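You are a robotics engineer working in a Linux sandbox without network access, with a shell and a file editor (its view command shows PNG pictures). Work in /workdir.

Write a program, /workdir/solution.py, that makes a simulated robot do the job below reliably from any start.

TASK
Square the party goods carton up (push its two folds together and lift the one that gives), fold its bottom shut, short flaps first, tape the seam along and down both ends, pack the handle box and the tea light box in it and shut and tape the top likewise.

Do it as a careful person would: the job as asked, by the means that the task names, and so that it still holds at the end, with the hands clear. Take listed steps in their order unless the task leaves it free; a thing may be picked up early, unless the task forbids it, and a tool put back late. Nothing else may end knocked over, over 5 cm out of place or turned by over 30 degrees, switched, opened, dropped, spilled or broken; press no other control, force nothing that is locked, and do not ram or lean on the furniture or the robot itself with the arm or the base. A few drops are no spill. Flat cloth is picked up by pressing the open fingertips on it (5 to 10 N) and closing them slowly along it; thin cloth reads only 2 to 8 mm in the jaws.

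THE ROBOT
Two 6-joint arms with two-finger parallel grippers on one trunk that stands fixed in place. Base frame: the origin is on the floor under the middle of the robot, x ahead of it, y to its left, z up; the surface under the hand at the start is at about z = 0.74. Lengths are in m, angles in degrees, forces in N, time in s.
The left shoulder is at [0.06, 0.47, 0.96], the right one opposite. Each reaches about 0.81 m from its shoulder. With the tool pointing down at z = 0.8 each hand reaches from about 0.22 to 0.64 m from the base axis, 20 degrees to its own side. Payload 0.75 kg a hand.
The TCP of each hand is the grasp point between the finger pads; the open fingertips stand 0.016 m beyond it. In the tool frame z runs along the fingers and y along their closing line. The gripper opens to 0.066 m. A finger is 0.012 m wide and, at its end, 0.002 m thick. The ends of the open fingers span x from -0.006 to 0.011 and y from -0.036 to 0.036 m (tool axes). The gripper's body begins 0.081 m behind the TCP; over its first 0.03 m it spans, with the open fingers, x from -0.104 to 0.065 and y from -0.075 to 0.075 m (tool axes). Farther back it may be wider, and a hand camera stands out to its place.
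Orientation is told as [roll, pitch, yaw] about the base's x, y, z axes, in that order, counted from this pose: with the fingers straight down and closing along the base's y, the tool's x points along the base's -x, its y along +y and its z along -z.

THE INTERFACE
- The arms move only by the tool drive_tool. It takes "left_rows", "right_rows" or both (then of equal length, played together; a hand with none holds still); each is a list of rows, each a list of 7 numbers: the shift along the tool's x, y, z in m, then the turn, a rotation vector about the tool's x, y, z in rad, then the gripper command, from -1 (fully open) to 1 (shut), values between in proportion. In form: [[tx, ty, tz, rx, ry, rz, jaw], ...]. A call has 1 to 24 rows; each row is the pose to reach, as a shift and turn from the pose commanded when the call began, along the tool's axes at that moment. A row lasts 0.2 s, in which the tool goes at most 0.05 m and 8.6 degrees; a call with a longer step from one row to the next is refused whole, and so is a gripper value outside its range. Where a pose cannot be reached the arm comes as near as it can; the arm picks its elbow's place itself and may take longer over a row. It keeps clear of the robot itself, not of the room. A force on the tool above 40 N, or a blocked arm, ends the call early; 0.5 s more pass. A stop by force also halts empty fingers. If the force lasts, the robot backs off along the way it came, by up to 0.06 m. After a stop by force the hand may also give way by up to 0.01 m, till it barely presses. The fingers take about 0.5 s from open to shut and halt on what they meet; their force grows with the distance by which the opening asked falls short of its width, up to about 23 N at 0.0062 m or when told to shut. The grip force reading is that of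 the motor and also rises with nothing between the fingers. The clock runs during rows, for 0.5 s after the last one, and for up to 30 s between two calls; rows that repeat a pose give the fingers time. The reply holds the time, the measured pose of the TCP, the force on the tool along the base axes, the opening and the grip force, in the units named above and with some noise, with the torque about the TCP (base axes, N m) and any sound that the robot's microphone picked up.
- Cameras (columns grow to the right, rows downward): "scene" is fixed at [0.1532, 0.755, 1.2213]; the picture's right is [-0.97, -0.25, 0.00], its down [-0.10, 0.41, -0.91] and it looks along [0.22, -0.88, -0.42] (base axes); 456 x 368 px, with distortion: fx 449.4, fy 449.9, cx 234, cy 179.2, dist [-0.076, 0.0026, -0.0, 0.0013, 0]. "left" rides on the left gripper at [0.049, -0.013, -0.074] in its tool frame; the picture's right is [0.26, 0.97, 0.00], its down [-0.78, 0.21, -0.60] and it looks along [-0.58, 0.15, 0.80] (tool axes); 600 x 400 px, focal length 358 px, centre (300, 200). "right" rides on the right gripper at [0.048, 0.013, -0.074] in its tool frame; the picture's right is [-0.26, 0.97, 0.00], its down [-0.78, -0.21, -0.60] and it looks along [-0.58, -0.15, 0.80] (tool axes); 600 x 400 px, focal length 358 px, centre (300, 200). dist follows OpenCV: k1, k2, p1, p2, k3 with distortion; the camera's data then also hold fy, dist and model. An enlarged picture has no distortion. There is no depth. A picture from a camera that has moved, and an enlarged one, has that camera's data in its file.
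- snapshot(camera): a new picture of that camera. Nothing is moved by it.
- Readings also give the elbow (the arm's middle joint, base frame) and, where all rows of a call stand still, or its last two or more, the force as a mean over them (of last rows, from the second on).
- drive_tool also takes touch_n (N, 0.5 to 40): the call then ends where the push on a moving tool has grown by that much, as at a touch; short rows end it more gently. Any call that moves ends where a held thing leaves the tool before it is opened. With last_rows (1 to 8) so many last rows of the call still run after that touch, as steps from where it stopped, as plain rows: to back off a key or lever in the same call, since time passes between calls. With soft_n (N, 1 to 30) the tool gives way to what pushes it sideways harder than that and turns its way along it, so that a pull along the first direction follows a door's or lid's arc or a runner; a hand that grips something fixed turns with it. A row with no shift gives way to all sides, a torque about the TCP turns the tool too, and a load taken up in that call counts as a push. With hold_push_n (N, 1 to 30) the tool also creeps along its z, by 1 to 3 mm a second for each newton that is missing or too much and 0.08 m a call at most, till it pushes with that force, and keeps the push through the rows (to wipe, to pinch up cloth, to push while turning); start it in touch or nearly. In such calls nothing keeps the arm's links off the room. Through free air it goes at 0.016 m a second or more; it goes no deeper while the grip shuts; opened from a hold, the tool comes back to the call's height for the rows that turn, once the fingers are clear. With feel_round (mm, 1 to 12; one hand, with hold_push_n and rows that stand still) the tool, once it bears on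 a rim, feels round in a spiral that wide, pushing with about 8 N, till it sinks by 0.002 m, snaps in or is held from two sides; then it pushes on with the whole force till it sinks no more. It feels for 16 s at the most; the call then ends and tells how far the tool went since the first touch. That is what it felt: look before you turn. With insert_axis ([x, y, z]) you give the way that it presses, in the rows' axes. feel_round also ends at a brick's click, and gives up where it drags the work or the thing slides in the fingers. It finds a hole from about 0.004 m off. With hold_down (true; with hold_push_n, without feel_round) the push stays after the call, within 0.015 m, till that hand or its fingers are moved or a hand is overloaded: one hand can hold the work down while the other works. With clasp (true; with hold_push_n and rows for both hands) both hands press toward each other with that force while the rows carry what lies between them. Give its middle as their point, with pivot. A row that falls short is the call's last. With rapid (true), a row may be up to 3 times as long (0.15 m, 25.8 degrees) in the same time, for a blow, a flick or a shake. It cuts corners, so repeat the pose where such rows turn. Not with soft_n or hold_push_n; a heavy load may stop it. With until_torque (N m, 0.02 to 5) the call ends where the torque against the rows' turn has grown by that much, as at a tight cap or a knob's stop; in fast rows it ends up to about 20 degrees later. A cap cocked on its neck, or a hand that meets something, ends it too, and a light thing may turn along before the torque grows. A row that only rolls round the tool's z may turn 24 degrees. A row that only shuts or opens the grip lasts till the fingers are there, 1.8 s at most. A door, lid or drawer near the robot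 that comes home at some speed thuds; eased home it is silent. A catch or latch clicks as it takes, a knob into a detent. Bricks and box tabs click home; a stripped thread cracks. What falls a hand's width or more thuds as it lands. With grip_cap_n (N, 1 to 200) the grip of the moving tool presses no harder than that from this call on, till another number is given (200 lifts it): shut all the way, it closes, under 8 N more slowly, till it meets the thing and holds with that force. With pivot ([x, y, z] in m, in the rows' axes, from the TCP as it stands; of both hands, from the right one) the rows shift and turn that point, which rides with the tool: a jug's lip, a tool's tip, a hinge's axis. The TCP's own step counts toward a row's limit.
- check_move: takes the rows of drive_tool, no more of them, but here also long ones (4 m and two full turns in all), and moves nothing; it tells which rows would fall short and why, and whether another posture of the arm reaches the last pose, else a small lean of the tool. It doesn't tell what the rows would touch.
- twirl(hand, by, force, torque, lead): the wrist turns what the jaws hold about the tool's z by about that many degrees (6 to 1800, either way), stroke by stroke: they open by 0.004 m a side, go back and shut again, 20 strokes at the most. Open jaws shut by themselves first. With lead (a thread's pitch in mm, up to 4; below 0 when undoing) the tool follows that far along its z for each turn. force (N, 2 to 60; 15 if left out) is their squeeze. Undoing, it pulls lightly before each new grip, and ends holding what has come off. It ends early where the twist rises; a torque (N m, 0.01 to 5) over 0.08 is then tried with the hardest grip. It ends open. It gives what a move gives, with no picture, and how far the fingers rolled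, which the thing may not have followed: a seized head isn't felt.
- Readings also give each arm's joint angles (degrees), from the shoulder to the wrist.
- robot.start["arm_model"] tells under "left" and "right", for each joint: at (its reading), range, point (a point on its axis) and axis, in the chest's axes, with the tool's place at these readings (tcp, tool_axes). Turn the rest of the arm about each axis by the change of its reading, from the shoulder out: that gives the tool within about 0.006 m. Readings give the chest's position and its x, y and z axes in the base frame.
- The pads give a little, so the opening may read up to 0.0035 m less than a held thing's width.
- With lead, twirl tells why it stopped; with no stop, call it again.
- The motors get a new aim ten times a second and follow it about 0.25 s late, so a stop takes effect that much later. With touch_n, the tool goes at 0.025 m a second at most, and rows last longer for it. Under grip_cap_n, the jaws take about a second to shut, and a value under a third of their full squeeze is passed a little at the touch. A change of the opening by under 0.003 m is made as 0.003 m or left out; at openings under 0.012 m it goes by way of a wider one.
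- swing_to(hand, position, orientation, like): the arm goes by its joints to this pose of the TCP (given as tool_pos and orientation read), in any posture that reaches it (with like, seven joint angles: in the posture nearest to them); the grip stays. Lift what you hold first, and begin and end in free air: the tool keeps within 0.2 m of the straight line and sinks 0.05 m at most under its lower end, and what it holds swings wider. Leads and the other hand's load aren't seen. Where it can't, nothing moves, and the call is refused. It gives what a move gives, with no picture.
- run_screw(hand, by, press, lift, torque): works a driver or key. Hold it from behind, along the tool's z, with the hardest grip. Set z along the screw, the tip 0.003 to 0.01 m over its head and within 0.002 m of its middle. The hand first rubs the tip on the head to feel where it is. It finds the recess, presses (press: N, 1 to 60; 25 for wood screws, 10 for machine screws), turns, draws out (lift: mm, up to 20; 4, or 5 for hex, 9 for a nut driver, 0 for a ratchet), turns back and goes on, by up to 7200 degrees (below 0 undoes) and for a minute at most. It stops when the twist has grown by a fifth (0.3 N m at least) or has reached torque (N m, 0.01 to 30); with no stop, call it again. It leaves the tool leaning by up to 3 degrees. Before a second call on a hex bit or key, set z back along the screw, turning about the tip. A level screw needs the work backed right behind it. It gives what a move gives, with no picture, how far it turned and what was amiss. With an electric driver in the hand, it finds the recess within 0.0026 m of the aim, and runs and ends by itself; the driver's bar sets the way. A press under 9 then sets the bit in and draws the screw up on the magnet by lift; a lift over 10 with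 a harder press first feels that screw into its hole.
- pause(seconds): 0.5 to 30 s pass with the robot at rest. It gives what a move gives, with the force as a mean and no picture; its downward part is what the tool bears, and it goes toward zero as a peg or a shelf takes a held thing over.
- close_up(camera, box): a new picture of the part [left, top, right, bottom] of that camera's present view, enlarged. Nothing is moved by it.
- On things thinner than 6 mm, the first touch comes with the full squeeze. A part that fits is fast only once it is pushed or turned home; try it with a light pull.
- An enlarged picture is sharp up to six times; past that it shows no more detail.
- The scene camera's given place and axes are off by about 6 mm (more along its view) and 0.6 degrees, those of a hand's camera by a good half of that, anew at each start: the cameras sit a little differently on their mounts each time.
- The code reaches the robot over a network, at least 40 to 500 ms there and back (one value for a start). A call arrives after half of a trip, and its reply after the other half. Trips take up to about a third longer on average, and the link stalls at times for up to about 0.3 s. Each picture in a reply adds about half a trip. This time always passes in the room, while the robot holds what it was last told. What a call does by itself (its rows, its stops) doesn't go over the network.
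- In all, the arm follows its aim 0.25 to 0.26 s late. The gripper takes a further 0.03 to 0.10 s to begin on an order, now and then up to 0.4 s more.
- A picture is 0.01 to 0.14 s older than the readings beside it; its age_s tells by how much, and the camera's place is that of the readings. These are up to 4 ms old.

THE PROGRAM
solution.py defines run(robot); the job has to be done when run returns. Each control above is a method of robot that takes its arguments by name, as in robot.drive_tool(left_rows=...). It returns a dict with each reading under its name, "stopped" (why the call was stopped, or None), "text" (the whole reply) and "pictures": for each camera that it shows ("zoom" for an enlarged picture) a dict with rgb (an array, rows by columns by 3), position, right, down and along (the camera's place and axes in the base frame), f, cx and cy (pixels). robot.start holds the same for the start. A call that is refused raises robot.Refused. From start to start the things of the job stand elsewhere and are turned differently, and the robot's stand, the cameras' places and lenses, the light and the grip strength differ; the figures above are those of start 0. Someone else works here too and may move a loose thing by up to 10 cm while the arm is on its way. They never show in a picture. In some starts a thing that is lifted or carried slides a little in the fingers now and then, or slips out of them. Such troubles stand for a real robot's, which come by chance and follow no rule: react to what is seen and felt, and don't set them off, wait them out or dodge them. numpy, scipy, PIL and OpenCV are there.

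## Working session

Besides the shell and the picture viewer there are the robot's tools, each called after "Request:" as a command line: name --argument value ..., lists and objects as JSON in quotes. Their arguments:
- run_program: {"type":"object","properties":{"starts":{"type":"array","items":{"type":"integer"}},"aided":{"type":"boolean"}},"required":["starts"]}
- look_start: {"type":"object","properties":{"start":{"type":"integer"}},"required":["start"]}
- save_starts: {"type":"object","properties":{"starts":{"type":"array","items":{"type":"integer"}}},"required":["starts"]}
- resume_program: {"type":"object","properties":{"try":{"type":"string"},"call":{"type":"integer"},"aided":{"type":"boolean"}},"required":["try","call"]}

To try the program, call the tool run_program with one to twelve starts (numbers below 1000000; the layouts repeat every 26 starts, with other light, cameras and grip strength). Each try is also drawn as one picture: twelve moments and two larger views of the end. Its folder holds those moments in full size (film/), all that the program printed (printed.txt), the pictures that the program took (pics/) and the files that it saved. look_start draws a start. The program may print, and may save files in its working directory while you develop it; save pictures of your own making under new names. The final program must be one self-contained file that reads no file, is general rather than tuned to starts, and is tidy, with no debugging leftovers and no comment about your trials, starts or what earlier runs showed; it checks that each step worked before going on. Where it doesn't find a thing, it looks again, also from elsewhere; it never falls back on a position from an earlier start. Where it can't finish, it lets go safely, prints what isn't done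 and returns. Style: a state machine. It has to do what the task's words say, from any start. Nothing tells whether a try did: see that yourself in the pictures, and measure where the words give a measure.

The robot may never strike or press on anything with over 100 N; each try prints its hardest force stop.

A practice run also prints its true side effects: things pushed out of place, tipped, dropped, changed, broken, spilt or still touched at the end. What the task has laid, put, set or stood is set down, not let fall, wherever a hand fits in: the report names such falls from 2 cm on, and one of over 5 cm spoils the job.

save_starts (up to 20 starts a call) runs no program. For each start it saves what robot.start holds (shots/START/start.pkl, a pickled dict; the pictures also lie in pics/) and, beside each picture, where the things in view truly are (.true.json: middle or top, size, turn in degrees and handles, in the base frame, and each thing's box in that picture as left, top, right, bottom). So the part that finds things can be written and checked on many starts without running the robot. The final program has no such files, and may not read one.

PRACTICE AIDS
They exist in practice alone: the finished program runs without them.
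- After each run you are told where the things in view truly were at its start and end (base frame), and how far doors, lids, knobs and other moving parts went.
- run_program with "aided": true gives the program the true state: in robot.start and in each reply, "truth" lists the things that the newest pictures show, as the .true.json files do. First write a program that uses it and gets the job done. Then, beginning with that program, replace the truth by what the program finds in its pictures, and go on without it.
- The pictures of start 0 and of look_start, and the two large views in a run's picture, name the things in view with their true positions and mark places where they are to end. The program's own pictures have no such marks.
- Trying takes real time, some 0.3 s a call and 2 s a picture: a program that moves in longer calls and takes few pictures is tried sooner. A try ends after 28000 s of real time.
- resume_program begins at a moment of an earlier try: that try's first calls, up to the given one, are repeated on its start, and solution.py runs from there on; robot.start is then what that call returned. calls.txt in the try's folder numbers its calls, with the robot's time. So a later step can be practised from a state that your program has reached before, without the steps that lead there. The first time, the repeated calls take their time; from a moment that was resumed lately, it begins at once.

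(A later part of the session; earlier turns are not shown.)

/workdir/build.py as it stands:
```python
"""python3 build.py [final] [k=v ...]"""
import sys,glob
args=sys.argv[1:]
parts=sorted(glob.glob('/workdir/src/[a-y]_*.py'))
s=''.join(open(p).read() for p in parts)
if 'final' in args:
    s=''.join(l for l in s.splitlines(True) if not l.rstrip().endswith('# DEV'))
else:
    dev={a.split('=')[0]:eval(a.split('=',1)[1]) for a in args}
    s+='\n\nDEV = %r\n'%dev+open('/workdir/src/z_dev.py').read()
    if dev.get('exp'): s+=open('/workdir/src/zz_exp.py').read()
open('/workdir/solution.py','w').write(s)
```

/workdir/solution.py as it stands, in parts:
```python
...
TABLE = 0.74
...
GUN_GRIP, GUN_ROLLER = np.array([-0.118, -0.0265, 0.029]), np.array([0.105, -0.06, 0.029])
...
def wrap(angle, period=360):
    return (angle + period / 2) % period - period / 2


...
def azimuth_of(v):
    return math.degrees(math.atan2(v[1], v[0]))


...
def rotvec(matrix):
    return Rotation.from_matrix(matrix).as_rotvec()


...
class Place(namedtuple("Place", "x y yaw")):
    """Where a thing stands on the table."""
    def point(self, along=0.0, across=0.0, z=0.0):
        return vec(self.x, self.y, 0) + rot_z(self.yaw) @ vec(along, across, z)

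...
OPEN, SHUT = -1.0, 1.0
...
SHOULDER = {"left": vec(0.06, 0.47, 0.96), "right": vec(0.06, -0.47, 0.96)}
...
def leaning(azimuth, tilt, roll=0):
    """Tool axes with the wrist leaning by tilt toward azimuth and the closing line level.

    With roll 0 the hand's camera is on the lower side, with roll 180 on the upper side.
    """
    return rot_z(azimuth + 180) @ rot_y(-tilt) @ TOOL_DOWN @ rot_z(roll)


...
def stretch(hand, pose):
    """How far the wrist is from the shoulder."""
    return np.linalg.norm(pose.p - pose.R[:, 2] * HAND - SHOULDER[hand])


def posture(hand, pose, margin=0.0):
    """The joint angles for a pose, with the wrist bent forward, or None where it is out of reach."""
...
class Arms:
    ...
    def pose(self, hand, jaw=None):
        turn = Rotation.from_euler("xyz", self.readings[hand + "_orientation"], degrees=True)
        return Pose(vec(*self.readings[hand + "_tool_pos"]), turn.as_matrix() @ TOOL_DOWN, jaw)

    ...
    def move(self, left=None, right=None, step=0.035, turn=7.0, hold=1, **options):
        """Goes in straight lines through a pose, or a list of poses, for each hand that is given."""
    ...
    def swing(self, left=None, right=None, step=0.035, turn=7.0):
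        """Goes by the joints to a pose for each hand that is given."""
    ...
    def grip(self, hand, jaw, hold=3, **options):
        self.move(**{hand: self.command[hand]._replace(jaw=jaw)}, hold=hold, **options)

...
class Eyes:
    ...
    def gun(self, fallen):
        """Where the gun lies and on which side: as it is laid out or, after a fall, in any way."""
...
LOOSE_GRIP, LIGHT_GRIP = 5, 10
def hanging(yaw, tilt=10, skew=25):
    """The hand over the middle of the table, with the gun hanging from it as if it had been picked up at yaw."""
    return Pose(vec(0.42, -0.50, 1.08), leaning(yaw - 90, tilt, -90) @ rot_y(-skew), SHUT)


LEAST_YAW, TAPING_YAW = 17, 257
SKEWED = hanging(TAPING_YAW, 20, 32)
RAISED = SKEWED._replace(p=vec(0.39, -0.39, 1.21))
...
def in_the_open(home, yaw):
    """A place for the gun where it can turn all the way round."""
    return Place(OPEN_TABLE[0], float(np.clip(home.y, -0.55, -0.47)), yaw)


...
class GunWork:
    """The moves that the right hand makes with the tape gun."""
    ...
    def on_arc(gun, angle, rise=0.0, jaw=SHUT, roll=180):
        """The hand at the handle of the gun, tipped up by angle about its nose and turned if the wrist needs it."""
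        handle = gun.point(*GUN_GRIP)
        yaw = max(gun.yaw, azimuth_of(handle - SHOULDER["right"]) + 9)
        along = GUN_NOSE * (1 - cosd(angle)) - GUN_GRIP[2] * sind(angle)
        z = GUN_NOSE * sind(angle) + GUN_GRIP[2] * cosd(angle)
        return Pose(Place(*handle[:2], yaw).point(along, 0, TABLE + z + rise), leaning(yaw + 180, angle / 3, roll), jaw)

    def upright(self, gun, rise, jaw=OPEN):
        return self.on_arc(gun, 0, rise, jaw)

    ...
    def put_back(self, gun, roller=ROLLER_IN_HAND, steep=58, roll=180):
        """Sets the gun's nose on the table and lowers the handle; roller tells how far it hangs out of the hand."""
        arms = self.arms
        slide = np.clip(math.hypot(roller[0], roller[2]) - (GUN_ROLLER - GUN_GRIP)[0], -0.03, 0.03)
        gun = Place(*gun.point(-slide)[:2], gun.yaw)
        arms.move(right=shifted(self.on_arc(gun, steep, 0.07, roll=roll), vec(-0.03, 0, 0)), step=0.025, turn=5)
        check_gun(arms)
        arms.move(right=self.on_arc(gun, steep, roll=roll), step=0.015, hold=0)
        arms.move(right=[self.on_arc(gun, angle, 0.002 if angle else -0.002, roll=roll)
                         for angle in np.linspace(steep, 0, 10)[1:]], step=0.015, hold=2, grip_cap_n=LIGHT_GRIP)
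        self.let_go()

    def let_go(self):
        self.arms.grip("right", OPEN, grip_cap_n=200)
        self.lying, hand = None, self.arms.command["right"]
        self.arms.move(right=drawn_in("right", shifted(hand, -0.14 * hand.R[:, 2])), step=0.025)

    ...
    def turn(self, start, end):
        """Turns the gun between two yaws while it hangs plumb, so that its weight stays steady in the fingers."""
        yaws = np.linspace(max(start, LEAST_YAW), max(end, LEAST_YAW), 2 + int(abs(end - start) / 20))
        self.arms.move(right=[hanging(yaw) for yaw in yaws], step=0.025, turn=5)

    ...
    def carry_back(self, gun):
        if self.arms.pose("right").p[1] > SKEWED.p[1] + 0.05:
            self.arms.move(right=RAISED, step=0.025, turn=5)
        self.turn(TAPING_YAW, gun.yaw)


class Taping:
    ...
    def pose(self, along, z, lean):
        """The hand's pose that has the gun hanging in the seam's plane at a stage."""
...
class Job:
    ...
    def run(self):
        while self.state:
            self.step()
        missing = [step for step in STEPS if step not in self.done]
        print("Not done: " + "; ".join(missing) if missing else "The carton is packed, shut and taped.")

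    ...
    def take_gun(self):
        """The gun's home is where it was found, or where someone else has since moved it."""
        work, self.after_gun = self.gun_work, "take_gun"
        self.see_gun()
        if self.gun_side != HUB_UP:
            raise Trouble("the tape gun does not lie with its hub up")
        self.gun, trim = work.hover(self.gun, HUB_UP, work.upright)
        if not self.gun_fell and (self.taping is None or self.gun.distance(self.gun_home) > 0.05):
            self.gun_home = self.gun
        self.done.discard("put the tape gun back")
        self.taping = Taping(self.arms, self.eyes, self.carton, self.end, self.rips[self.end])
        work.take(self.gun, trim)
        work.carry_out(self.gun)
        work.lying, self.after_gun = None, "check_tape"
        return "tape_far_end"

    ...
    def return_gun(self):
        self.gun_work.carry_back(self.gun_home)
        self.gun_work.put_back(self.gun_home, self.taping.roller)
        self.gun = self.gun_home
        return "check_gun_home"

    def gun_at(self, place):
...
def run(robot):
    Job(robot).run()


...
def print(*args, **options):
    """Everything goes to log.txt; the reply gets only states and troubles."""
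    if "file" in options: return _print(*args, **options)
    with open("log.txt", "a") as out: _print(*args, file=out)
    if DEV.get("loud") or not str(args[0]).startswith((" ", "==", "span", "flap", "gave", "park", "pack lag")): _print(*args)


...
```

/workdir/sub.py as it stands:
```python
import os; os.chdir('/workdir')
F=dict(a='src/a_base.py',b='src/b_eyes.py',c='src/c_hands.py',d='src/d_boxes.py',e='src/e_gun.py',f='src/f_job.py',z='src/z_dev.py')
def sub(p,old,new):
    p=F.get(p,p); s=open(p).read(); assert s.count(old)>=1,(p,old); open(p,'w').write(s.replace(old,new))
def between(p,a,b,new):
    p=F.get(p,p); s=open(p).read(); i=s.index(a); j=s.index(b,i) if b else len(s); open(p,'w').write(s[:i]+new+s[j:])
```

```bash
cd /workdir && cat src/a_base.py
```

```text
"""Erects the party goods carton, tapes its bottom, packs the two boxes and tapes its top.

The job is a state machine (see Job): each state looks, acts, checks its result and names the
next state. Lengths are in m, angles in degrees, forces in N, all in the robot's base frame.
"""
import contextlib
import copy
import itertools
import math
from collections import Counter, namedtuple

import cv2
import numpy as np
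from scipy import ndimage
from scipy.spatial.transform import Rotation

TABLE = 0.74
HANDS = ("left", "right")
SIDE = {"left": 1.0, "right": -1.0}

# The carton: outer half sizes, wall height, flap length, and the flat blank about its front wall.
HALF_LENGTH, HALF_WIDTH, WALL, FLAP, BOARD = 0.1235, 0.0885, 0.121, 0.085, 0.0035
FOLDS = {"left": 0.12, "right": -0.29}
RIM_INVERTED = TABLE + FLAP + WALL
RIM_UPRIGHT = TABLE + 2 * BOARD + WALL
RIM = {"bottom": RIM_INVERTED, "top": RIM_UPRIGHT}
TOP = {end: rim + BOARD for end, rim in RIM.items()}
BOX_SIZES = {"handle box": (0.15, 0.055, 0.038), "tea light box": (0.125, 0.045, 0.036)}
BOX_COLOURS = {"handle box": "purple", "tea light box": "orange"}

# The tape gun as it lies, from the middle of its roll and the table: where it is gripped, and its roller.
GUN_GRIP, GUN_ROLLER = np.array([-0.118, -0.0265, 0.029]), np.array([0.105, -0.06, 0.029])
ROLLER_RADIUS, ROLLER_END, TAPE_WIDTH = 0.012, 0.027, 0.048


class Trouble(Exception):
    """A step did not work out."""


class Unseen(Trouble):
    """A thing is not in the pictures where it was looked for."""


class Dropped(Trouble):
    """What the hand held has left it."""


# ---------------------------------------------------------------------------- geometry

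def vec(*values):
    return np.array(values, float)


UP = vec(0, 0, 1)


def sind(angle):
    return math.sin(math.radians(angle))


def cosd(angle):
    return math.cos(math.radians(angle))


def wrap(angle, period=360):
    return (angle + period / 2) % period - period / 2


def unit(v):
    return np.asarray(v, float) / np.linalg.norm(v)


def heading(azimuth):
    return vec(cosd(azimuth), sind(azimuth), 0)


def azimuth_of(v):
    return math.degrees(math.atan2(v[1], v[0]))


def rot_x(angle):
    c, s = cosd(angle), sind(angle)
    return np.array([[1, 0, 0], [0, c, -s], [0, s, c]])


def rot_y(angle):
    c, s = cosd(angle), sind(angle)
    return np.array([[c, 0, s], [0, 1, 0], [-s, 0, c]])


def rot_z(angle):
    c, s = cosd(angle), sind(angle)
    return np.array([[c, -s, 0], [s, c, 0], [0, 0, 1]])


def rotvec(matrix):
    return Rotation.from_matrix(matrix).as_rotvec()


def turned(vector):
    return Rotation.from_rotvec(vector).as_matrix()


class Place(namedtuple("Place", "x y yaw")):
    """Where a thing stands on the table."""

    def point(self, along=0.0, across=0.0, z=0.0):
        return vec(self.x, self.y, 0) + rot_z(self.yaw) @ vec(along, across, z)

    def local(self, point):
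        return (point - self.point()) @ rot_z(self.yaw)

    def distance(self, other):
        return math.hypot(self.x - other.x, self.y - other.y)

    def toward(self, other, share):
        return Place(*(a + (b - a) * share for a, b in zip(self, other)))

    def corners(self, length, width):
        return np.array([self.point(a * length / 2, b * width / 2)
                         for a, b in ((1, 1), (-1, 1), (-1, -1), (1, -1))])


# ---------------------------------------------------------------------------- the arms

Pose = namedtuple("Pose", "p R jaw")
OPEN, SHUT = -1.0, 1.0
TIP = vec(0.003, 0, 0.016)
TOOL_DOWN = np.diag([-1.0, 1.0, -1.0])
SHOULDER = {"left": vec(0.06, 0.47, 0.96), "right": vec(0.06, -0.47, 0.96)}
UPPER_ARM, FOREARM, HAND = math.hypot(0.3, 0.06), 0.3, 0.1997
ELBOW_OFFSET = math.degrees(math.atan2(0.06, 0.3))
WRIST_TO_TOOL = np.array([[0, 0, 1.0], [0, 1, 0], [-1, 0, 0]])
JOINT_LOW, JOINT_HIGH = vec(-175, -104, 2, -175, -105, -175), vec(175, 70, 178, 175, 126, 175)
STIFFNESS = vec(85, 240, 350, 140, 600, 20)


def jaw_for(width):
    return float(np.clip(1 - 2 * width / 0.066, OPEN, SHUT))


def leaning(azimuth, tilt, roll=0):
    """Tool axes with the wrist leaning by tilt toward azimuth and the closing line level.

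    With roll 0 the hand's camera is on the lower side, with roll 180 on the upper side.
    """
    return rot_z(azimuth + 180) @ rot_y(-tilt) @ TOOL_DOWN @ rot_z(roll)


def tip_at(point, axes, jaw):
    return Pose(point - axes @ TIP, axes, jaw)


def shifted(pose, shift):
    return pose._replace(p=pose.p + shift)


RESTING = {hand: Pose(vec(0.30, 0.30 * SIDE[hand], 1.20), leaning(100 * SIDE[hand], 18), OPEN) for hand in HANDS}


def forward(hand, q):
    """The tool's place and axes at the joint angles q."""
    side = -SIDE[hand]
    base = rot_z(side * q[0])
    forearm = base @ rot_y(q[1] + q[2] - 90)
    wrist = SHOULDER[hand] + base @ rot_y(q[1] + ELBOW_OFFSET) @ UP * UPPER_ARM + forearm[:, 0] * FOREARM
    axes = forearm @ rot_x(side * q[3]) @ rot_y(q[4]) @ rot_x(side * q[5]) @ WRIST_TO_TOOL
    return wrist + axes[:, 2] * HAND, axes


def stretch(hand, pose):
    """How far the wrist is from the shoulder."""
    return np.linalg.norm(pose.p - pose.R[:, 2] * HAND - SHOULDER[hand])


def posture(hand, pose, margin=0.0):
    """The joint angles for a pose, with the wrist bent forward, or None where it is out of reach."""
    side, reach = -SIDE[hand], stretch(hand, pose)
    if not 0.1 < reach < UPPER_ARM + FOREARM - 1e-4:
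        return None
    wrist = pose.p - pose.R[:, 2] * HAND - SHOULDER[hand]
    at_shoulder = math.acos((UPPER_ARM ** 2 + reach ** 2 - FOREARM ** 2) / (2 * UPPER_ARM * reach))
    at_elbow = math.acos((UPPER_ARM ** 2 + FOREARM ** 2 - reach ** 2) / (2 * UPPER_ARM * FOREARM))
    swing = azimuth_of(wrist)
    lift = math.degrees(math.atan2(math.hypot(*wrist[:2]), wrist[2]) - at_shoulder) - ELBOW_OFFSET
    bend = 180 - math.degrees(at_elbow) + ELBOW_OFFSET
    m = (rot_z(swing) @ rot_y(lift + bend - 90)).T @ pose.R @ WRIST_TO_TOOL.T
    q = vec(side * swing, lift, bend, side * math.degrees(math.atan2(m[1, 0], -m[2, 0])),
            math.degrees(math.acos(np.clip(m[0, 0], -1, 1))), side * math.degrees(math.atan2(m[0, 1], m[0, 2])))
    return q if min((q - JOINT_LOW).min(), (JOINT_HIGH - q).min()) >= margin else None


def within_reach(hand, *poses):
    """Whether the arm takes all these poses with something to spare."""
    postures = [posture(hand, pose, 4) for pose in poses]
    return (all(q is not None and q[4] > 12 for q in postures)
            and all(stretch(hand, pose) < 0.596 for pose in poses)
            and all(np.abs(a - b).max() < 120 for a, b in zip(postures, postures[1:])))


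def drawn_in(hand, pose):
    """The pose, brought level toward the shoulder as far as is needed to reach it."""
    toward = unit((SHOULDER[hand] - pose.p) * (1, 1, 0))
    poses = [shifted(pose, distance * toward) for distance in np.arange(0, 0.15, 0.005)]
    return next((near for near in poses if stretch(hand, near) < 0.598), poses[-1])


def viewpoint(hand, target, azimuth, distance):
    """A pose from which the hand's camera sees target between the open fingers, as nearly as asked as may be."""
    sight = unit(vec(-0.47, 0.12 * SIDE[hand], 0.88))
    camera = vec(0.049, -0.013 * SIDE[hand], -0.074)
    for turn, nearer, tilt in itertools.product((0, -15, 15, -30, 30), (0, 0.05, 0.1),
                                                (15, 20, 25, 30, 35, 40, 45, 10, 5, 0)):
        axes = leaning((azimuth + turn) * SIDE[hand], tilt)
        pose = Pose(target - axes @ ((distance - nearer) * sight + camera), axes, OPEN)
        if pose.p[0] > 0.22 and abs(pose.p[1]) < 0.6 and pose.p[2] > 1.02 and within_reach(hand, pose):
            return pose
    return RESTING[hand]


def pushing(hand, pose, force, point=TIP):
    """The command at which the soft joints keep the hand at pose while its point exerts force."""
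    q = posture(hand, pose, -10)
    if q is None:
        raise Trouble(f"the {hand} hand cannot reach where it has to push")

    def place(angles):
        p, axes = forward(hand, angles)
        return p + axes @ point

    jacobian = np.array([place(q + 0.01 * e) - place(q) for e in np.eye(6)]) / math.radians(0.01)
    return Pose(*forward(hand, q + np.degrees(jacobian @ force / STIFFNESS)), pose.jaw)


class Arms:
    """Drives the hands through poses in the base frame and keeps the latest readings."""

    def __init__(self, robot):
        self.robot = robot
        self.readings = robot.start
        self.heard = ""
        self.command = {hand: self.pose(hand, OPEN) for hand in HANDS}

    def call(self, tool, **arguments):
        try:
            reply = getattr(self.robot, tool)(**arguments)
        except self.robot.Refused as refusal:
            raise Trouble(f"the robot refused: {refusal}") from refusal
        if "left_tool_pos" in reply:
            self.readings = reply
        self.heard += " ".join(line for line in reply["text"].splitlines() if line.startswith("heard"))
        return reply

    def listen(self):
        """The sounds since the last time of asking."""
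        heard, self.heard = self.heard, ""
        return heard

    def pose(self, hand, jaw=None):
        turn = Rotation.from_euler("xyz", self.readings[hand + "_orientation"], degrees=True)
        return Pose(vec(*self.readings[hand + "_tool_pos"]), turn.as_matrix() @ TOOL_DOWN, jaw)

    def tip(self, hand):
        pose = self.pose(hand)
        return pose.p + pose.R @ TIP

    def width(self, hand):
        return self.readings[hand + "_width"]

    def force(self, hand):
        return vec(*self.readings[hand + "_wrist_force"])

    def torque(self, hand):
        return vec(*self.readings[hand + "_ft_torque"])

    def move(self, left=None, right=None, step=0.035, turn=7.0, hold=1, **options):
        """Goes in straight lines through a pose, or a list of poses, for each hand that is given."""
        paths = {hand: path if isinstance(path, list) else [path]
                 for hand, path in zip(HANDS, (left, right)) if path is not None}
        rows = {hand: [self.command[hand]] for hand in paths}
        for index in range(max(len(path) for path in paths.values())):
            legs = {}
            for hand, path in paths.items():
                start, goal = rows[hand][-1], path[min(index, len(path) - 1)]
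                legs[hand] = start, goal, rotvec(start.R.T @ goal.R)
            count = max(max(np.linalg.norm(goal.p - start.p) / step, math.degrees(np.linalg.norm(arc)) / turn)
                        for start, goal, arc in legs.values())
            count = max(1, math.ceil(count - 1e-6))
            for hand, (start, goal, arc) in legs.items():
                rows[hand] += [Pose(start.p + (goal.p - start.p) * share, start.R @ turned(arc * share), goal.jaw)
                               for share in np.arange(1, count + 1) / count]
        rows = {hand: poses[1:] + poses[-1:] * hold for hand, poses in rows.items()}
        for hand, poses in rows.items():
            if posture(hand, poses[-1]) is None:
                raise Trouble(f"the {hand} hand cannot reach {poses[-1].p.round(3)}")
        for first in range(0, len(next(iter(rows.values()))), 24):
            self.drive({hand: poses[first:first + 24] for hand, poses in rows.items()}, options)

    def drive(self, rows, options):
        arguments = dict(options)
        for hand, poses in rows.items():
            p, axes, _ = self.command[hand]
            arguments[hand + "_rows"] = [
                [float(v) for v in (*((pose.p - p) @ axes), *rotvec(axes.T @ pose.R), pose.jaw)] for pose in poses]
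        loads = {hand: np.linalg.norm(self.force(hand)) for hand in HANDS}
        reply = self.call("drive_tool", **arguments)
        self.command.update({hand: poses[-1] for hand, poses in rows.items()})
        stop = reply["stopped"] or next((line for line in reply["text"].splitlines() if "out of reach" in line), None)
        for hand in HANDS:
            # The robot eases off a hand that is overloaded, and does not say so.
            pose = self.pose(hand, self.command[hand].jaw)
            eased = loads[hand] > 30 and np.linalg.norm(self.force(hand)) < 7
            if eased and hand in rows:
                eased = np.linalg.norm(pose.p - self.command[hand].p) > 0.035
                stop = stop or eased and f"the {hand} hand was overloaded"
            if eased or reply["stopped"] or (stop and hand in rows):
                self.command[hand] = pose
        if stop:
            raise (Dropped if "left the tool" in stop else Trouble)(stop.split(";")[0])

    def both(self, path_of, **options):
        self.move(**{hand: path_of(hand) for hand in HANDS}, **options)

    def swing(self, left=None, right=None, step=0.035, turn=7.0):
        """Goes by the joints to a pose for each hand that is given."""
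        goals = {hand: goal for hand, goal in zip(HANDS, (left, right)) if goal is not None}
        ends = {}
        for hand, goal in goals.items():
            start, end = posture(hand, self.command[hand], -10), posture(hand, goal)
            if start is None:
                start = np.delete(self.readings[hand + "_joint angles"], 2)
            if end is None:
                raise Trouble(f"the {hand} hand cannot reach {goal.p.round(3)}")
            ends[hand] = start, end
        for count in itertools.count(2):
            paths = {hand: [Pose(*forward(hand, start + (end - start) * share), goals[hand].jaw)
                            for share in np.linspace(0, 1, count + 1)] for hand, (start, end) in ends.items()}
            if all(np.linalg.norm(b.p - a.p) < step and math.degrees(np.linalg.norm(rotvec(a.R.T @ b.R))) < turn
                   for path in paths.values() for a, b in zip(path, path[1:])):
                break
        self.move(**{hand: path[1:] for hand, path in paths.items()}, step=step, turn=turn)

    def settle(self, axes=(1, 1, 1), tolerance=0.0015, **goals):
        """Corrects the commands till the hands read where they should; returns the corrections."""
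        for _ in range(4):
            errors = {hand: (goal.p - self.pose(hand).p) * axes for hand, goal in goals.items()}
            if all(np.abs(error).max() < tolerance for error in errors.values()):
                break
            self.move(**{hand: shifted(self.command[hand], np.clip(error, -0.012, 0.012))
                         for hand, error in errors.items()})
        return {hand: self.command[hand].p - goal.p for hand, goal in goals.items()}

    def grip(self, hand, jaw, hold=3, **options):
        self.move(**{hand: self.command[hand]._replace(jaw=jaw)}, hold=hold, **options)

    def retreat(self, hands=HANDS):
        """Lets go, draws the hands back along their fingers and lifts them clear of everything on the table."""
        for hand in hands:
            if self.width(hand) < 0.064 and self.width(hand) > 0.001:
                self.grip(hand, OPEN, grip_cap_n=200)
        for rise in (0.0, 0.1, 0.2, 0.3):
            goals = {}
            for hand in hands:
                pose = self.pose(hand, self.command[hand].jaw)
                back = shifted(pose, min(0.1, 1.08 - pose.p[2]) * UP if rise else -0.04 * pose.R[:, 2])
                back = drawn_in(hand, back)
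                if pose.p[2] < 1.05 and posture(hand, back) is not None:
                    goals[hand] = back
            if goals:
                self.move(**goals, step=0.02)
        self.swing(**{hand: RESTING[hand] for hand in hands})
        for hand in hands:
            self.name_pose(hand)

    def name_pose(self, hand):
        """Gives the robot the commanded pose outright, since a stop by force shifts the one that rows count from."""
        p, axes, _ = self.command[hand]
        orientation = Rotation.from_matrix(axes @ TOOL_DOWN).as_euler("xyz", degrees=True)
        self.call("swing_to", hand=hand, position=p.tolist(), orientation=orientation.tolist(),
                  like=list(self.readings[hand + "_joint angles"]))
```

```bash
cd /workdir && ls runs | tail -8 && cat runs/159_start180/printed.txt | tail -40 && ls runs/159_start180 | head -60 && cat src/z_dev.py | sed -n 1,181p
```

```text
158_start171
158_start173
158_start176
158_start178
158_start179
158_start180
159_start180
160_start24
return_gun: right hand out of reach, approached as far as the arm can: row 19 (row 19: the arm would meet the robot's body
return_gun: right hand out of reach, approached as far as the arm can: row 8 (row 8: joint 6 at its end (1 is at the shoulder)
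return_gun: right hand out of reach, approached as far as the arm can: row 1 (row 1: joint 6 at its end (1 is at the shoulder)
return_gun: right hand out of reach, approached as far as the arm can: row 1 (row 1: joint 6 at its end (1 is at the shoulder)
return_gun: right hand out of reach, approached as far as the arm can: row 1 (row 1: joint 6 at its end (1 is at the shoulder)
return_gun: right hand out of reach, approached as far as the arm can: row 1 (row 1: joint 6 at its end (1 is at the shoulder)
return_gun: right hand out of reach, approached as far as the arm can: row 1 (row 1: joint 6 at its end (1 is at the shoulder)
END bottom recover ['tape the bottom', 'pack the handle box', 'pack the tea light box', 'fold the top shut', 'tape the top', 'put the tape gun back']
at_184_turn_for_taping.pkl
at_203_turn_for_taping.pkl
at_216_turn_for_taping.pkl
at_220_fold_long_flaps.pkl
at_236_take_gun.pkl
at_255_tape_far_end.pkl
at_286_tape_seam.pkl
at_308_tape_near_end.pkl
at_328_return_gun.pkl
at_335_recover.pkl
at_335_return_gun.pkl
at_336_recover.pkl
at_336_return_gun.pkl
at_337_recover.pkl
at_337_return_gun.pkl
at_338_recover.pkl
at_338_return_gun.pkl
at_339_recover.pkl
at_339_return_gun.pkl
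at_340_recover.pkl
at_340_return_gun.pkl
at_341_recover.pkl
calls.txt
film
film.png
log.txt
look_188_standing.pkl
look_207_standing.pkl
look_220_standing.pkl
look_235_standing.pkl
look_236_seam_closed.pkl
look_239_gun.pkl
look_243_gun_below.pkl
look_258_roller.pkl
look_260_roller.pkl
look_263_roller_ahead.pkl
look_265_roller_ahead.pkl
look_267_roller_ahead.pkl
look_269_roller_ahead.pkl
look_271_roller_ahead.pkl
look_275_roller_ahead.pkl
look_280_roller_ahead.pkl
look_282_roller_ahead.pkl
look_284_roller_ahead.pkl
look_286_roller_ahead.pkl
look_289_roller_on_top.pkl
look_291_roller_on_top.pkl
look_293_roller_on_top.pkl
look_295_roller_on_top.pkl
look_297_roller_on_top.pkl
look_299_roller_on_top.pkl
pics
printed.txt
solution.py
tape.txt
trace.txt


# ---------------------------------------------------------------------------- DEV ONLY
import pickle, os, traceback
np.set_printoptions(precision=4, suppress=True, linewidth=170)
SEEN = dict(truth={}, fresh=[], pictures={}, fits=[])
mm = lambda v: "(" + " ".join("%.0f" % (x * 1e3) for x in v) + ")"
show = lambda p: "(%.0f %.0f %.1f)" % (p[0] * 1e3, p[1] * 1e3, p[2])


def off(p, t, period=360):
    return "" if t is None else "err(%.0f %.0f %.1f)" % ((p[0] - t[0]) * 1e3, (p[1] - t[1]) * 1e3, wrap(p[2] - t[2], period))


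def true_middle():
    t = SEEN["truth"]
    if "carton" not in SEEN["fresh"] or "carton back wall" not in SEEN["fresh"]:
        return Place(*t["carton inside top"]["centre"][:2], t["carton inside top"]["yaw"]) if "carton inside top" in SEEN["fresh"] else None
    c = (vec(*t["carton"]["centre"]) + vec(*t["carton back wall"]["centre"])) / 2
    return Place(c[0], c[1], t["carton"]["yaw"])


def true_roller(hand):
    g = SEEN["truth"]["blue tape gun"]
    h = vec(*g["handles"][0]); d = unit(vec(*g["centre"]) - h)
    y = -unit(hand.R[:, 1] - d * (hand.R[:, 1] @ d)); a = math.degrees(math.atan2(0.017, 0.0935))
    return h + 0.235 * (d * cosd(a) - y * sind(a)) - 0.0335 * (y * cosd(a) + d * sind(a))


def describe(kind, result, args, arms):
    t = {k: v for k, v in SEEN["truth"].items() if k in SEEN["fresh"]}
    flaps = " ".join("".join(w[0] for w in k.split()[1:]) + "=%.0f" % v["now"] for k, v in sorted(t.items()) if "now" in v and "carton" in k and abs(v["now"]) > 1.5 and ("wall" not in k or "left" in k))
    thing = lambda n, add=0: (*t[n]["centre"][:2], t[n]["yaw"] + add) if n in t else None
    if kind.startswith("gun"):
        side, result = ("", result) if kind == "gun_below" else ("side %d " % result[1], result[0])
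        g = t.get("blue tape gun")
        return side + show(result) + off(result, g and (*Place(*g["handles"][0][:2], g["yaw"]).point(0.13, 0.0265)[:2], g["yaw"])) + (" tilt %s" % g.get("tilt") if g else "")
    if kind == "boxes": return " ".join(n[0] + show(p) + off(p, thing(n), 180) for n, p in result.items())
    if kind == "box_below": return args[0][0] + show(result) + off(result, thing(args[0]), 180)
    if kind == "lying": return show(result[0]) + off(result[0], thing("carton", 180)) + " open %.0f " % result[1] + flaps
    if kind == "standing": return show(result.place) + off(result.place, true_middle(), 180) + " skew %.0f short %s long %s | " % (result.skew, result.short_flaps.round(), result.long_flaps.round()) + flaps
    if kind == "short_flaps": return show(result[0]) + off(result[0], true_middle(), 180) + " %s | " % result[1] + flaps
    if kind == "roller":
        c, r = args[0], result; tc = true_middle(); hand = arms.pose("right")
        text = show(c) + off(c, tc, 180) + " at " + mm(c.local(r)) + " hand " + mm((r - hand.p) @ hand.R)
        if tc and "blue tape gun" in t: text += " err " + mm(c.local(r) - tc._replace(yaw=c.yaw + wrap(tc.yaw - c.yaw, 180)).local(true_roller(hand)))
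        return text
    if kind in ("roller_on_top", "roller_ahead"):
        tc = true_middle()
        return mm(result) + (" true " + mm(tc._replace(yaw=args[0].yaw + wrap(tc.yaw - args[0].yaw, 180)).local(true_roller(arms.pose("right")))[:2]) if tc and "blue tape gun" in t else "")
    return str(result)


def logged(kind):
    plain_method = getattr(Eyes, kind)
    def method(self, *args, **options):
        SEEN.update(fresh=[], pictures={}, fits=[]); mounts = copy.deepcopy(self.mounts); text = "UNSEEN"
        try:
            result = plain_method(self, *args, **options)
            try: text = describe(kind, result, args, self.arms)
            except Exception as e: text = repr(e)
            return result
        finally:
            print("   [%d] %s %s sup %s" % (self.arms.count, kind, text, " ".join(SEEN["fits"] if len(SEEN["fits"]) < 9 else sorted(SEEN["fits"])[-3:])))
            pickle.dump(dict(kind=kind, call=self.arms.count, pictures=SEEN["pictures"], truth=SEEN["truth"], fresh=SEEN["fresh"], mounts=mounts, astride=self.astride,
                             hands={h: tuple(self.arms.pose(h, self.arms.width(h))) for h in HANDS}, args=[plain(a) for a in args], options=options),
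                        open("look_%03d_%s.pkl" % (self.arms.count, kind), "wb"))
    setattr(Eyes, kind, method)
for kind in [k for k in vars(Eyes) if not k.startswith("_") and k not in ("look", "hand_view", "locate", "shut", "fit_lying", "fit_standing", "fit_gun")]: logged(kind)
_fit = fit
def fit(model, views, start, slack, **options):
    found = _fit(model, views, start, slack, **options)
    if slack[0] > 1e-5: SEEN["fits"].append("%.2f" % found.support)
    return found


_call = Arms.call
Arms.count = 0
def _counted(self, tool, **arguments):
    self.count += 1
    reply = _call(self, tool, **arguments)
    if tool == "snapshot":
        SEEN["pictures"][arguments["camera"]] = reply["pictures"][arguments["camera"]]
        for thing in reply.get("truth") or []:
            name = thing["name"].replace("party goods ", "")
            SEEN["truth"][name] = thing; SEEN["fresh"].append(name)
    return reply
Arms.call = _counted
def spy(arms, camera=None):
    if not (camera or DEV.get("spy")): return ""
    t = {x["name"].replace("party goods ", ""): x for x in arms.call("snapshot", camera=camera or DEV["spy"]).get("truth") or []}
    if "carton" not in t or "carton back wall" not in t: return str([(k, v["now"]) for k, v in t.items() if "wall" in k])
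    c = (vec(*t["carton"]["centre"]) + vec(*t["carton back wall"]["centre"])) / 2
    return "C %s %s %s lw %s" % (np.round(c * 1e3).astype(int), t["carton"]["yaw"], t["carton"].get("tilt"), [t.get("carton " + k, {}).get("now") for k in ("left wall", "left bottom flap", "right bottom flap", "left top flap")])
_drive = Arms.drive
def _traced(self, rows, options):
    try:
        _drive(self, rows, options)
    finally:
        where = [f for f in traceback.extract_stack() if f.filename.endswith("solution.py") and f.name not in ("run", "drive", "move", "_traced", "both", "swing", "settle", "grip", "go", "_go", "press")][-1]
        f = lambda v, k=1: "(" + " ".join("%.0f" % (x * k) for x in v) + ")"
        heard = " ".join(line[6:] for line in self.readings["text"].splitlines() if line.startswith("heard"))
        with open("trace.txt", "a") as out:
            print("[%d] %s:%d" % (self.count, where.name, where.lineno), *["%s %s d%s F%s w%.0f" % (h[0], f(self.tip(h), 1e3), f(self.tip(h) - rows[h][-1].p - rows[h][-1].R @ TIP, 1e3), f(self.readings[h + "_wrist_force"]), self.width(h) * 1e3) for h in rows], self.readings["stopped"] or "", heard, spy(self), file=out)
Arms.drive = _traced
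_plain_go = Taping.go
def _go(self, along, z, lean):
    torque = _plain_go(self, along, z, lean); arms = self.arms; hand = arms.pose("right"); carton = self.carton
    heard = " ".join(line[6:] for line in arms.readings["text"].splitlines() if line.startswith("heard")); true = ""
    if DEV.get("roller"):
        SEEN["fresh"] = []; arms.call("snapshot", camera="right"); arms.call("snapshot", camera=DEV["roller"])
        if true_middle(): SEEN["middle"] = true_middle()._replace(yaw=carton.yaw + wrap(true_middle().yaw - carton.yaw, 180))
        carton = SEEN.get("middle", carton)
        g = SEEN["truth"]["blue tape gun"]; d = carton.local(vec(*g["handles"][0])) - carton.local(true_roller(hand))
        true = "true" + "*" * ("middle" in SEEN) + mm(carton.local(true_roller(hand) - TOP[self.end] * UP)) + " lean %.0f" % math.degrees(math.atan2(d[0], d[2])) + " C" + show(carton) + " F" + mm(arms.force("right") @ rot_z(carton.yaw) / 1e3)
    print("[%d]" % arms.count, mm((along, z, lean / 1e3)), "side %.0f" % (self.trim[1] * 1e3), "read", mm(self.read()), "est", mm(self.where()), true, "T%.2f" % torque, "w%.1f" % (arms.width("right") * 1e3), heard, file=open("tape.txt", "a"))
    return torque
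Taping.go = _go


def plain(v):
    if isinstance(v, (Place, Pose, Grasp)): return ("@", type(v).__name__, tuple(v))
    if isinstance(v, Taping): return ("#", data(v))
    if type(v) is dict: return {plain(k): plain(x) for k, x in v.items()}
    if type(v) is tuple: return tuple(plain(x) for x in v)
    return v


def unplain(v, job=None):
    if isinstance(v, tuple) and v and isinstance(v[0], str) and v[0] == "@": return globals()[v[1]](*v[2])
    if isinstance(v, tuple) and v and isinstance(v[0], str) and v[0] == "#":
        t = Taping(job.arms, job.eyes, None, None, None); vars(t).update(unplain(v[1])); return t
    if type(v) is dict: return {unplain(k): unplain(x, job) for k, x in v.items()}
    if type(v) is tuple: return tuple(unplain(x, job) for x in v)
    return v


def data(o):
    return {k: plain(v) for k, v in vars(o).items() if k not in ("robot", "readings", "arms", "eyes", "work", "box_work", "gun_work")}


_init = Trouble.__init__
def _where(self, *args):
    _init(self, *args)
    if not isinstance(self, Unseen): print("   !!", args, [(f.name, f.lineno) for f in traceback.extract_stack() if f.filename.endswith("solution.py") and not f.name.startswith("_") and f.name not in ("run", "step", "move", "both")])
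Trouble.__init__ = _where
_print = print
def print(*args, **options):
    """Everything goes to log.txt; the reply gets only states and troubles."""
    if "file" in options: return _print(*args, **options)
    with open("log.txt", "a") as out: _print(*args, file=out)
    if DEV.get("loud") or not str(args[0]).startswith((" ", "==", "span", "flap", "gave", "park", "pack lag")): _print(*args)


def run(robot):
    job = Job(robot)
    parts = dict(job=job, work=job.work, arms=job.arms, eyes=job.eyes, gun=job.gun_work, box=job.box_work)
    if DEV.get("resume"):
        import glob
        saved = pickle.load(open(glob.glob("/workdir/runs/%s*/at_%03d_*.pkl" % DEV["resume"])[0], "rb"))
        for k, o in parts.items(): vars(o).update(unplain(saved.get(k, {}), job))
        vars(job).pop("creasings", None); job.state = DEV.get("state", saved["state"]); vars(job).pop("to_pack", None); job.done |= set(DEV.get("done", ()))
        if job.taping: job.rips[job.taping.end] = job.taping.rips
        for k in ("short", "long"):
            for e in RIM:
                if job.bends[e, k]: job.bends[e, dict(short=SHORT_FLAPS, long=LONG_FLAPS)[k].wall] = 4
        job.arms.call("pause", seconds=0.5)
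    if DEV.get("exp"):
        return experiment(job)
    count = troubles = 0
    while job.state and count < DEV.get("states", 150):
        count += 1
        print("== [%d] %s %s t=%.0f" % (job.arms.count, job.end, job.state, job.arms.readings["time_s"]))
        pickle.dump(dict(state=job.state, **{k: data(o) for k, o in parts.items()}), open("at_%03d_%s.pkl" % (job.arms.count, job.state), "wb"))
        if job.state == DEV.get("until") and count > 1: break
        if job.state == "recover":
            for h in HANDS: print("  ", h, job.arms.pose(h).p, job.arms.readings[h + "_joint angles"], job.arms.readings[h + "_wrist_force"], job.arms.width(h))
            troubles += 1
            if troubles > DEV.get("troubles", 2): break
        job.step()
    print("END", job.end, job.state, [step for step in STEPS if step not in job.done])
```

```bash
cd /workdir && cat src/zz_exp.py && python3 - <<'EOF'
from sub import *
sub('e', '''        """The hand at the handle of the gun, tipped up by angle about its nose and turned if the wrist needs it."""
        handle = gun.point(*GUN_GRIP)
        yaw = max(gun.yaw, azimuth_of(handle - SHOULDER["right"]) + 9)
''', '''        """The hand at the handle of the gun, which is tipped up by angle about its nose.

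        The hand is turned if the wrist needs it, and close to the robot's frame it leans away from that.
        """
        handle = gun.point(*GUN_GRIP)
        yaw = max(gun.yaw, azimuth_of(handle - SHOULDER["right"]) + 9)
        tilt = angle / 3 - np.interp(handle[0], (0.25, 0.295), (15, 0)) * max(0, 1 - angle / 45)
''')
sub('e', "leaning(yaw + 180, angle / 3, roll), jaw)", "leaning(yaw + 180, tilt, roll), jaw)")
sub('e', '''        arms.move(right=[self.on_arc(gun, angle, 0.002 if angle else -0.002, roll=roll)
                         for angle in np.linspace(steep, 0, 10)[1:]], step=0.015, hold=2, grip_cap_n=LIGHT_GRIP)
        self.let_go()
''', '''        try:
            arms.move(right=[self.on_arc(gun, angle, 0.002 if angle else -0.002, roll=roll)
                             for angle in np.linspace(steep, 0, 10)[1:]], step=0.015, hold=2, grip_cap_n=LIGHT_GRIP)
        except Trouble:
            if arms.pose("right").p[2] > TABLE + GUN_GRIP[2] + 0.025:
                raise
        self.let_go()
''')
sub('e', '''        if self.arms.pose("right").p[1] > SKEWED.p[1] + 0.05:
            self.arms.move(right=RAISED, step=0.025, turn=5)
        self.turn(TAPING_YAW, gun.yaw)
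''', '''        """Takes the gun from wherever the hand has it to over the table, turned for being laid down."""
        hand = self.arms.pose("right")
        yaw = min(wrap(azimuth_of(hand.R[:, 1]) - 60) + 150, TAPING_YAW)
        if yaw < 200:
            self.arms.grip("right", SHUT, grip_cap_n=200)
        elif hand.p[1] > SKEWED.p[1] + 0.05:
            self.arms.move(right=RAISED, step=0.025, turn=5)
        self.turn(yaw, gun.yaw)
''')
sub('f', '''        work.lying, self.after_gun = None, "check_tape"
''', '''        work.lying, self.gun, self.after_gun = None, self.gun_home, "check_tape"
''')
sub('f', '''        self.gun_work.carry_back(self.gun_home)
        self.gun_work.put_back(self.gun_home, self.taping.roller)
        self.gun = self.gun_home
        return "check_gun_home"
''', '''        """Lays the gun down at its home; should that fail, it is laid in the open, to be slid home from there."""
        spot, self.gun = self.gun, in_the_open(self.gun_home, self.gun_home.yaw)
        self.gun_work.carry_back(spot)
        self.gun_work.put_back(spot, self.taping.roller)
        self.gun = spot
        return "check_gun_home"
''')
EOF
cat > src/zz_exp.py <<'EOF'


def experiment(job):
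    arms = job.arms
    arms.swing(right=job.gun_work.upright(Place(0.42, -0.5, 15), 0.16))
    p, axes, _ = arms.command["right"]
    for yaw in (-4, 10, 25):
        for y in (-0.40, -0.44, -0.48, -0.53, -0.58):
            line = ""
            for x in (0.33, 0.345, 0.36, 0.375, 0.39, 0.405):
                g = Place(x, y, yaw)
                poses = [job.gun_work.on_arc(g, 58, 0), job.gun_work.on_arc(g, 30, 0), job.gun_work.on_arc(g, 12, 0), job.gun_work.on_arc(g, 0, -0.002), job.gun_work.upright(g, 0.09), job.gun_work.upright(g, 0.16)]
                rows = [[float(v) for v in (*((q.p - p) @ axes), *rotvec(axes.T @ q.R), -1)] for q in poses]
                try:
                    text = arms.robot.check_move(right_rows=rows)["text"]
                except arms.robot.Refused as e:
                    text = "refused " + str(e)
                if x == 0.33 and y == -0.44 and yaw == -4: print(text)
                ok = "short" not in text and "meet" not in text and "joint" not in text
                import re
                line += " %-10s" % ("ok" if ok else ("B" if "meet" in text else "") + ("J" if "joint" in text else "") + "".join(sorted(set(re.findall(r"row (\d)", text)))))
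                line += "" if all(posture("right", q) is not None for q in poses) else "!"
            print("yaw", yaw, "y", y, line)
EOF
python3 - <<'EOF'
import sys; sys.path.insert(0,'/workdir')
import subprocess
subprocess.run("cd /workdir && python3 build.py exp=1 loud=1", shell=True)
import solution as s
for yaw in (17,100,200,257):
    for p in (s.hanging(yaw), s.GunWork.on_arc(s.Place(.4,-.5,yaw),20)):
        print(yaw, s.wrap(s.azimuth_of(p.R[:,1]) - 60) + 150)
print(s.wrap(s.azimuth_of(s.RAISED.R[:,1]) - 60) + 150)
EOF
```

```text
def experiment(job):
    arms = job.arms
    arms.swing(right=GunWork.on_arc(Place(0.42, -0.5, 10), 0, 0.2, OPEN))
    def check(poses):
        p, axes, _ = arms.command["right"]
        rows = [[float(v) for v in (*((pose.p - p) @ axes), *rotvec(axes.T @ pose.R), pose.jaw)] for pose in poses]
        return arms.robot.check_move(right_rows=rows)["text"]
    for rise in (0.002, -0.006):
      for yaw in (0, 25):
        for y in (-0.43, -0.48, -0.53, -0.58, -0.64):
            line = ""
            for x in np.arange(0.35, 0.405, 0.01):
                text = check([GunWork.on_arc(Place(x, y, yaw), 0, r, OPEN) for r in (0.1, rise)])
                line += "B" if "body" in text else "x" if "fall short" in text else "."
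            print("rise", rise, "yaw", yaw, "y", y, line, file=open("grid.txt", "a"))
17 17.0
17 17.0
100 100.0
100 99.99999999999997
200 200.0
200 199.99999999999994
257 257.0
257 257.0
257.0
```

Request:
run_program --starts '[24]'

```text
start 24: the program ran to its end; ended at 35 s after 92 calls; force stops 0; side effects: none; picture: runs/161_start24/film.png
truly, at the start (base frame, m): handle box middle [0.246, 0.298, 0.759], turned -51.0 degrees; party goods carton inside top [0.275, -0.03, 0.828], turned -90.0 degrees; tea light box middle [0.484, 0.224, 0.758], turned 111.0 degrees; blue tape gun middle [0.354, -0.501, 0.769], turned 10.0 degrees; party goods carton right top flap middle [0.43, -0.235, 0.745], turned to -0.0 degrees (shut 90.0, open 0.0); party goods carton back top flap middle [0.434, -0.2, 0.752], turned to 0.0 degrees (shut 90.0, open 0.0); party goods carton back wall middle [0.33, -0.2, 0.752], turned to 178.0 degrees (shut 90.0, open 0.0); party goods carton back bottom flap middle [0.226, -0.2, 0.752], turned to 0.0 degrees (shut 90.0, open 0.0); party goods carton left top flap middle [0.43, 0.005, 0.749], turned to 0.0 degrees (shut 90.0, open 0.0); party goods carton left wall middle [0.33, 0.005, 0.749], turned to 2.0 degrees (shut 90.0, open 0.0)
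truly, at the end (base frame, m): handle box middle [0.246, 0.298, 0.759], turned -51.0 degrees; party goods carton inside top [0.275, -0.03, 0.828], turned -90.0 degrees; tea light box middle [0.484, 0.224, 0.758], turned 111.0 degrees; blue tape gun middle [0.354, -0.501, 0.769], turned 10.0 degrees; party goods carton right bottom flap middle [0.23, -0.235, 0.745], turned to -0.0 degrees (shut 90.0, open 0.0); party goods carton back wall middle [0.33, -0.2, 0.752], turned to 178.0 degrees (shut 90.0, open 0.0); party goods carton back bottom flap middle [0.226, -0.2, 0.752], turned to 0.0 degrees (shut 90.0, open 0.0); party goods carton back top flap middle [0.434, -0.2, 0.752], turned to 0.0 degrees (shut 90.0, open 0.0); party goods carton left top flap middle [0.43, 0.005, 0.749], turned to 0.0 degrees (shut 90.0, open 0.0); party goods carton left wall middle [0.33, 0.005, 0.749], turned to 2.0 degrees (shut 90.0, open 0.0)
truly, parts that move: party goods carton right top flap turns from 90 (shut) to 0 (open) degrees: -0 at the start, -0 to -0 on the way, -0 at the end; party goods carton back top flap turns from 90 (shut) to 0 (open) degrees: 0 at the start, 0 to 0 on the way, 0 at the end; party goods carton back wall turns from 90 (shut) to 0 (open) degrees: 178 at the start, 178 to 178 on the way, 178 at the end; party goods carton back bottom flap turns from 90 (shut) to 0 (open) degrees: 0 at the start, 0 to 0 on the way, 0 at the end; party goods carton left top flap turns from 90 (shut) to 0 (open) degrees: 0 at the start, 0 to 0 on the way, 0 at the end; party goods carton left wall turns from 90 (shut) to 0 (open) degrees: 2 at the start, 2 to 2 on the way, 2 at the end; party goods carton right bottom flap turns from 90 (shut) to 0 (open) degrees: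 -0 at the start, -0 to -0 on the way, -0 at the end
yaw -4 y -0.4  B4        ! B4        ! ok        ! ok        ! ok         ok        
right hand would fall short: row 3, 4 (row 3: the arm would meet the robot's body; short by 0.028 m and 5.0 degrees; another posture of the arm reaches the last pose)
yaw -4 y -0.44  B3        ! B4        ! ok        ! ok        ! ok         ok        
yaw -4 y -0.48  B3        ! B4        ! ok        ! ok        ! ok         ok        
yaw -4 y -0.53  B4         B4         ok         ok         ok         ok        
yaw -4 y -0.58  ok         ok         ok         ok         ok         ok        
yaw 10 y -0.4  B4        ! B4        ! ok        ! ok         ok         ok        
yaw 10 y -0.44  B4         B4         ok         ok         ok         ok        
yaw 10 y -0.48  B4         B4         ok         ok         ok         ok        
yaw 10 y -0.53  ok         ok         ok         ok         ok         ok        
yaw 10 y -0.58  ok         ok         ok         ok         ok         ok        
yaw 25 y -0.4  B4         ok         ok         ok         ok         ok        
yaw 25 y -0.44  ok         ok         ok         ok         ok         ok        
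yaw 25 y -0.48  ok         ok         ok         ok         ok         ok        
yaw 25 y -0.53  ok         ok         ok         ok         ok         ok        
yaw 25 y -0.58  ok         ok         ok         ok         ok         ok
```

```bash
cd /workdir && python3 - <<'EOF'
import solution as s, numpy as np
np.set_printoptions(precision=0, suppress=True)
W=s.GunWork(None,None)
for g in (s.Place(.36,-.44,-4), s.Place(.375,-.48,-4), s.Place(.36,-.40,10), s.Place(.39,-.48,-4), s.Place(.394,-.48,10.7)):
    print(g)
    for a,r in ((58,0),(30,0),(12,0),(0,0),(0,.05),(0,.09),(0,.16)):
        p=W.on_arc(g,a,r); print('   ',a,r,s.posture('right',p,-20), round(s.stretch('right',p),3))
EOF
```

```text
Place(x=0.36, y=-0.44, yaw=-4)
    58 0 [  5. -26. 138.   4.  49. 170.] 0.271
    30 0 [  4. -23. 149.   1.  49. 170.] 0.218
    12 0 [  5.  -5. 150.  -1.  41. 173.] 0.211
    0 0 [  6.  12. 146.  -3.  37. 176.] 0.232
    0 0.05 [  6.   0. 145.  -2.  49. 175.] 0.238
    0 0.09 [  6.  -7. 143.  -2.  60. 174.] 0.25
    0 0.16 [  6. -17. 136.  -2.  77. 174.] 0.283
Place(x=0.375, y=-0.48, yaw=-4)
    58 0 [ -7. -22. 135.   4.  48. 170.] 0.284
    30 0 [ -8. -20. 147.   1.  47. 170.] 0.23
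    12 0 [ -7.  -3. 148.  -1.  40. 173.] 0.223
    0 0 [ -7.  13. 144.  -3.  36. 175.] 0.243
    0 0.05 [ -7.   2. 143.  -2.  48. 174.] 0.248
    0 0.09 [ -7.  -6. 141.  -2.  58. 174.] 0.26
    0 0.16 [ -7. -15. 134.  -2.  75. 173.] 0.292
Place(x=0.36, y=-0.4, yaw=10)
    58 0 [  8. -24. 137.   4.  48. 170.] 0.278
    30 0 [  7. -21. 148.   1.  48. 170.] 0.225
    12 0 [  8.  -3. 149.  -1.  41. 173.] 0.22
    0 0 [  9.  13. 144.  -3.  38. 176.] 0.241
    0 0.05 [  9.   2. 143.  -2.  50. 175.] 0.247
    0 0.09 [  9.  -6. 141.  -2.  60. 174.] 0.258
    0 0.16 [  9. -16. 134.  -2.  76. 174.] 0.29
Place(x=0.39, y=-0.48, yaw=-4)
    58 0 [ -7. -19. 133.   4.  47. 170.] 0.295
    30 0 [ -8. -18. 145.   2.  45. 170.] 0.237
    12 0 [ -7.  -3. 148.  -1.  37. 172.] 0.226
    0 0 [ -7.  12. 145.  -2.  32. 174.] 0.241
    0 0.05 [ -7.   1. 143.  -2.  44. 173.] 0.247
    0 0.09 [ -7.  -7. 141.  -1.  54. 173.] 0.259
    0 0.16 [ -7. -16. 134.  -1.  71. 173.] 0.293
Place(x=0.394, y=-0.48, yaw=10.7)
    58 0 [-13. -16. 130.  10.  49. 151.] 0.309
    30 0 [-16. -15. 143.   6.  44. 150.] 0.249
    12 0 [-15.  -1. 146.   1.  34. 154.] 0.233
    0 0 [-13.  12. 144.  -3.  28. 159.] 0.243
    0 0.05 [-13.   1. 143.  -3.  40. 158.] 0.25
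    0 0.09 [-13.  -7. 140.  -2.  50. 158.] 0.262
    0 0.16 [-13. -16. 133.  -2.  67. 157.] 0.296
```

```bash
cd /workdir && python3 - <<'EOF'
from sub import *
sub('e', '''        yaw = max(gun.yaw, azimuth_of(handle - SHOULDER["right"]) + 9)
        tilt = angle / 3 - np.interp(handle[0], (0.25, 0.295), (15, 0)) * max(0, 1 - angle / 45)
''', '''        away = np.interp(handle[0], (0.25, 0.295), (15, 0))
        yaw = max(gun.yaw, azimuth_of(handle - SHOULDER["right"]) + 9 + away / 3)
        tilt = angle / 3 - away * max(0, 1 - angle / 45)
''')
EOF
python3 build.py troubles=12 && python3 - <<'EOF'
import solution as s, numpy as np
W=s.GunWork(None,None)
bad=[]
for yaw in (-6,0,10,25,35):
  for y in (-.38,-.43,-.48,-.55,-.65,-.73):
    for x in np.arange(.34,.64,.015):
        g=s.Place(x,y,yaw)
        if any(s.posture('right',W.on_arc(g,a,r),1) is None for a,r in ((58,0),(30,0),(12,0),(0,0),(0,.05),(0,.09),(0,.16))): bad.append((round(x,3),y,yaw))
print(bad)
EOF
```

```text
[(np.float64(0.625), -0.73, 25), (np.float64(0.595), -0.73, 35), (np.float64(0.61), -0.73, 35), (np.float64(0.625), -0.73, 35)]
```

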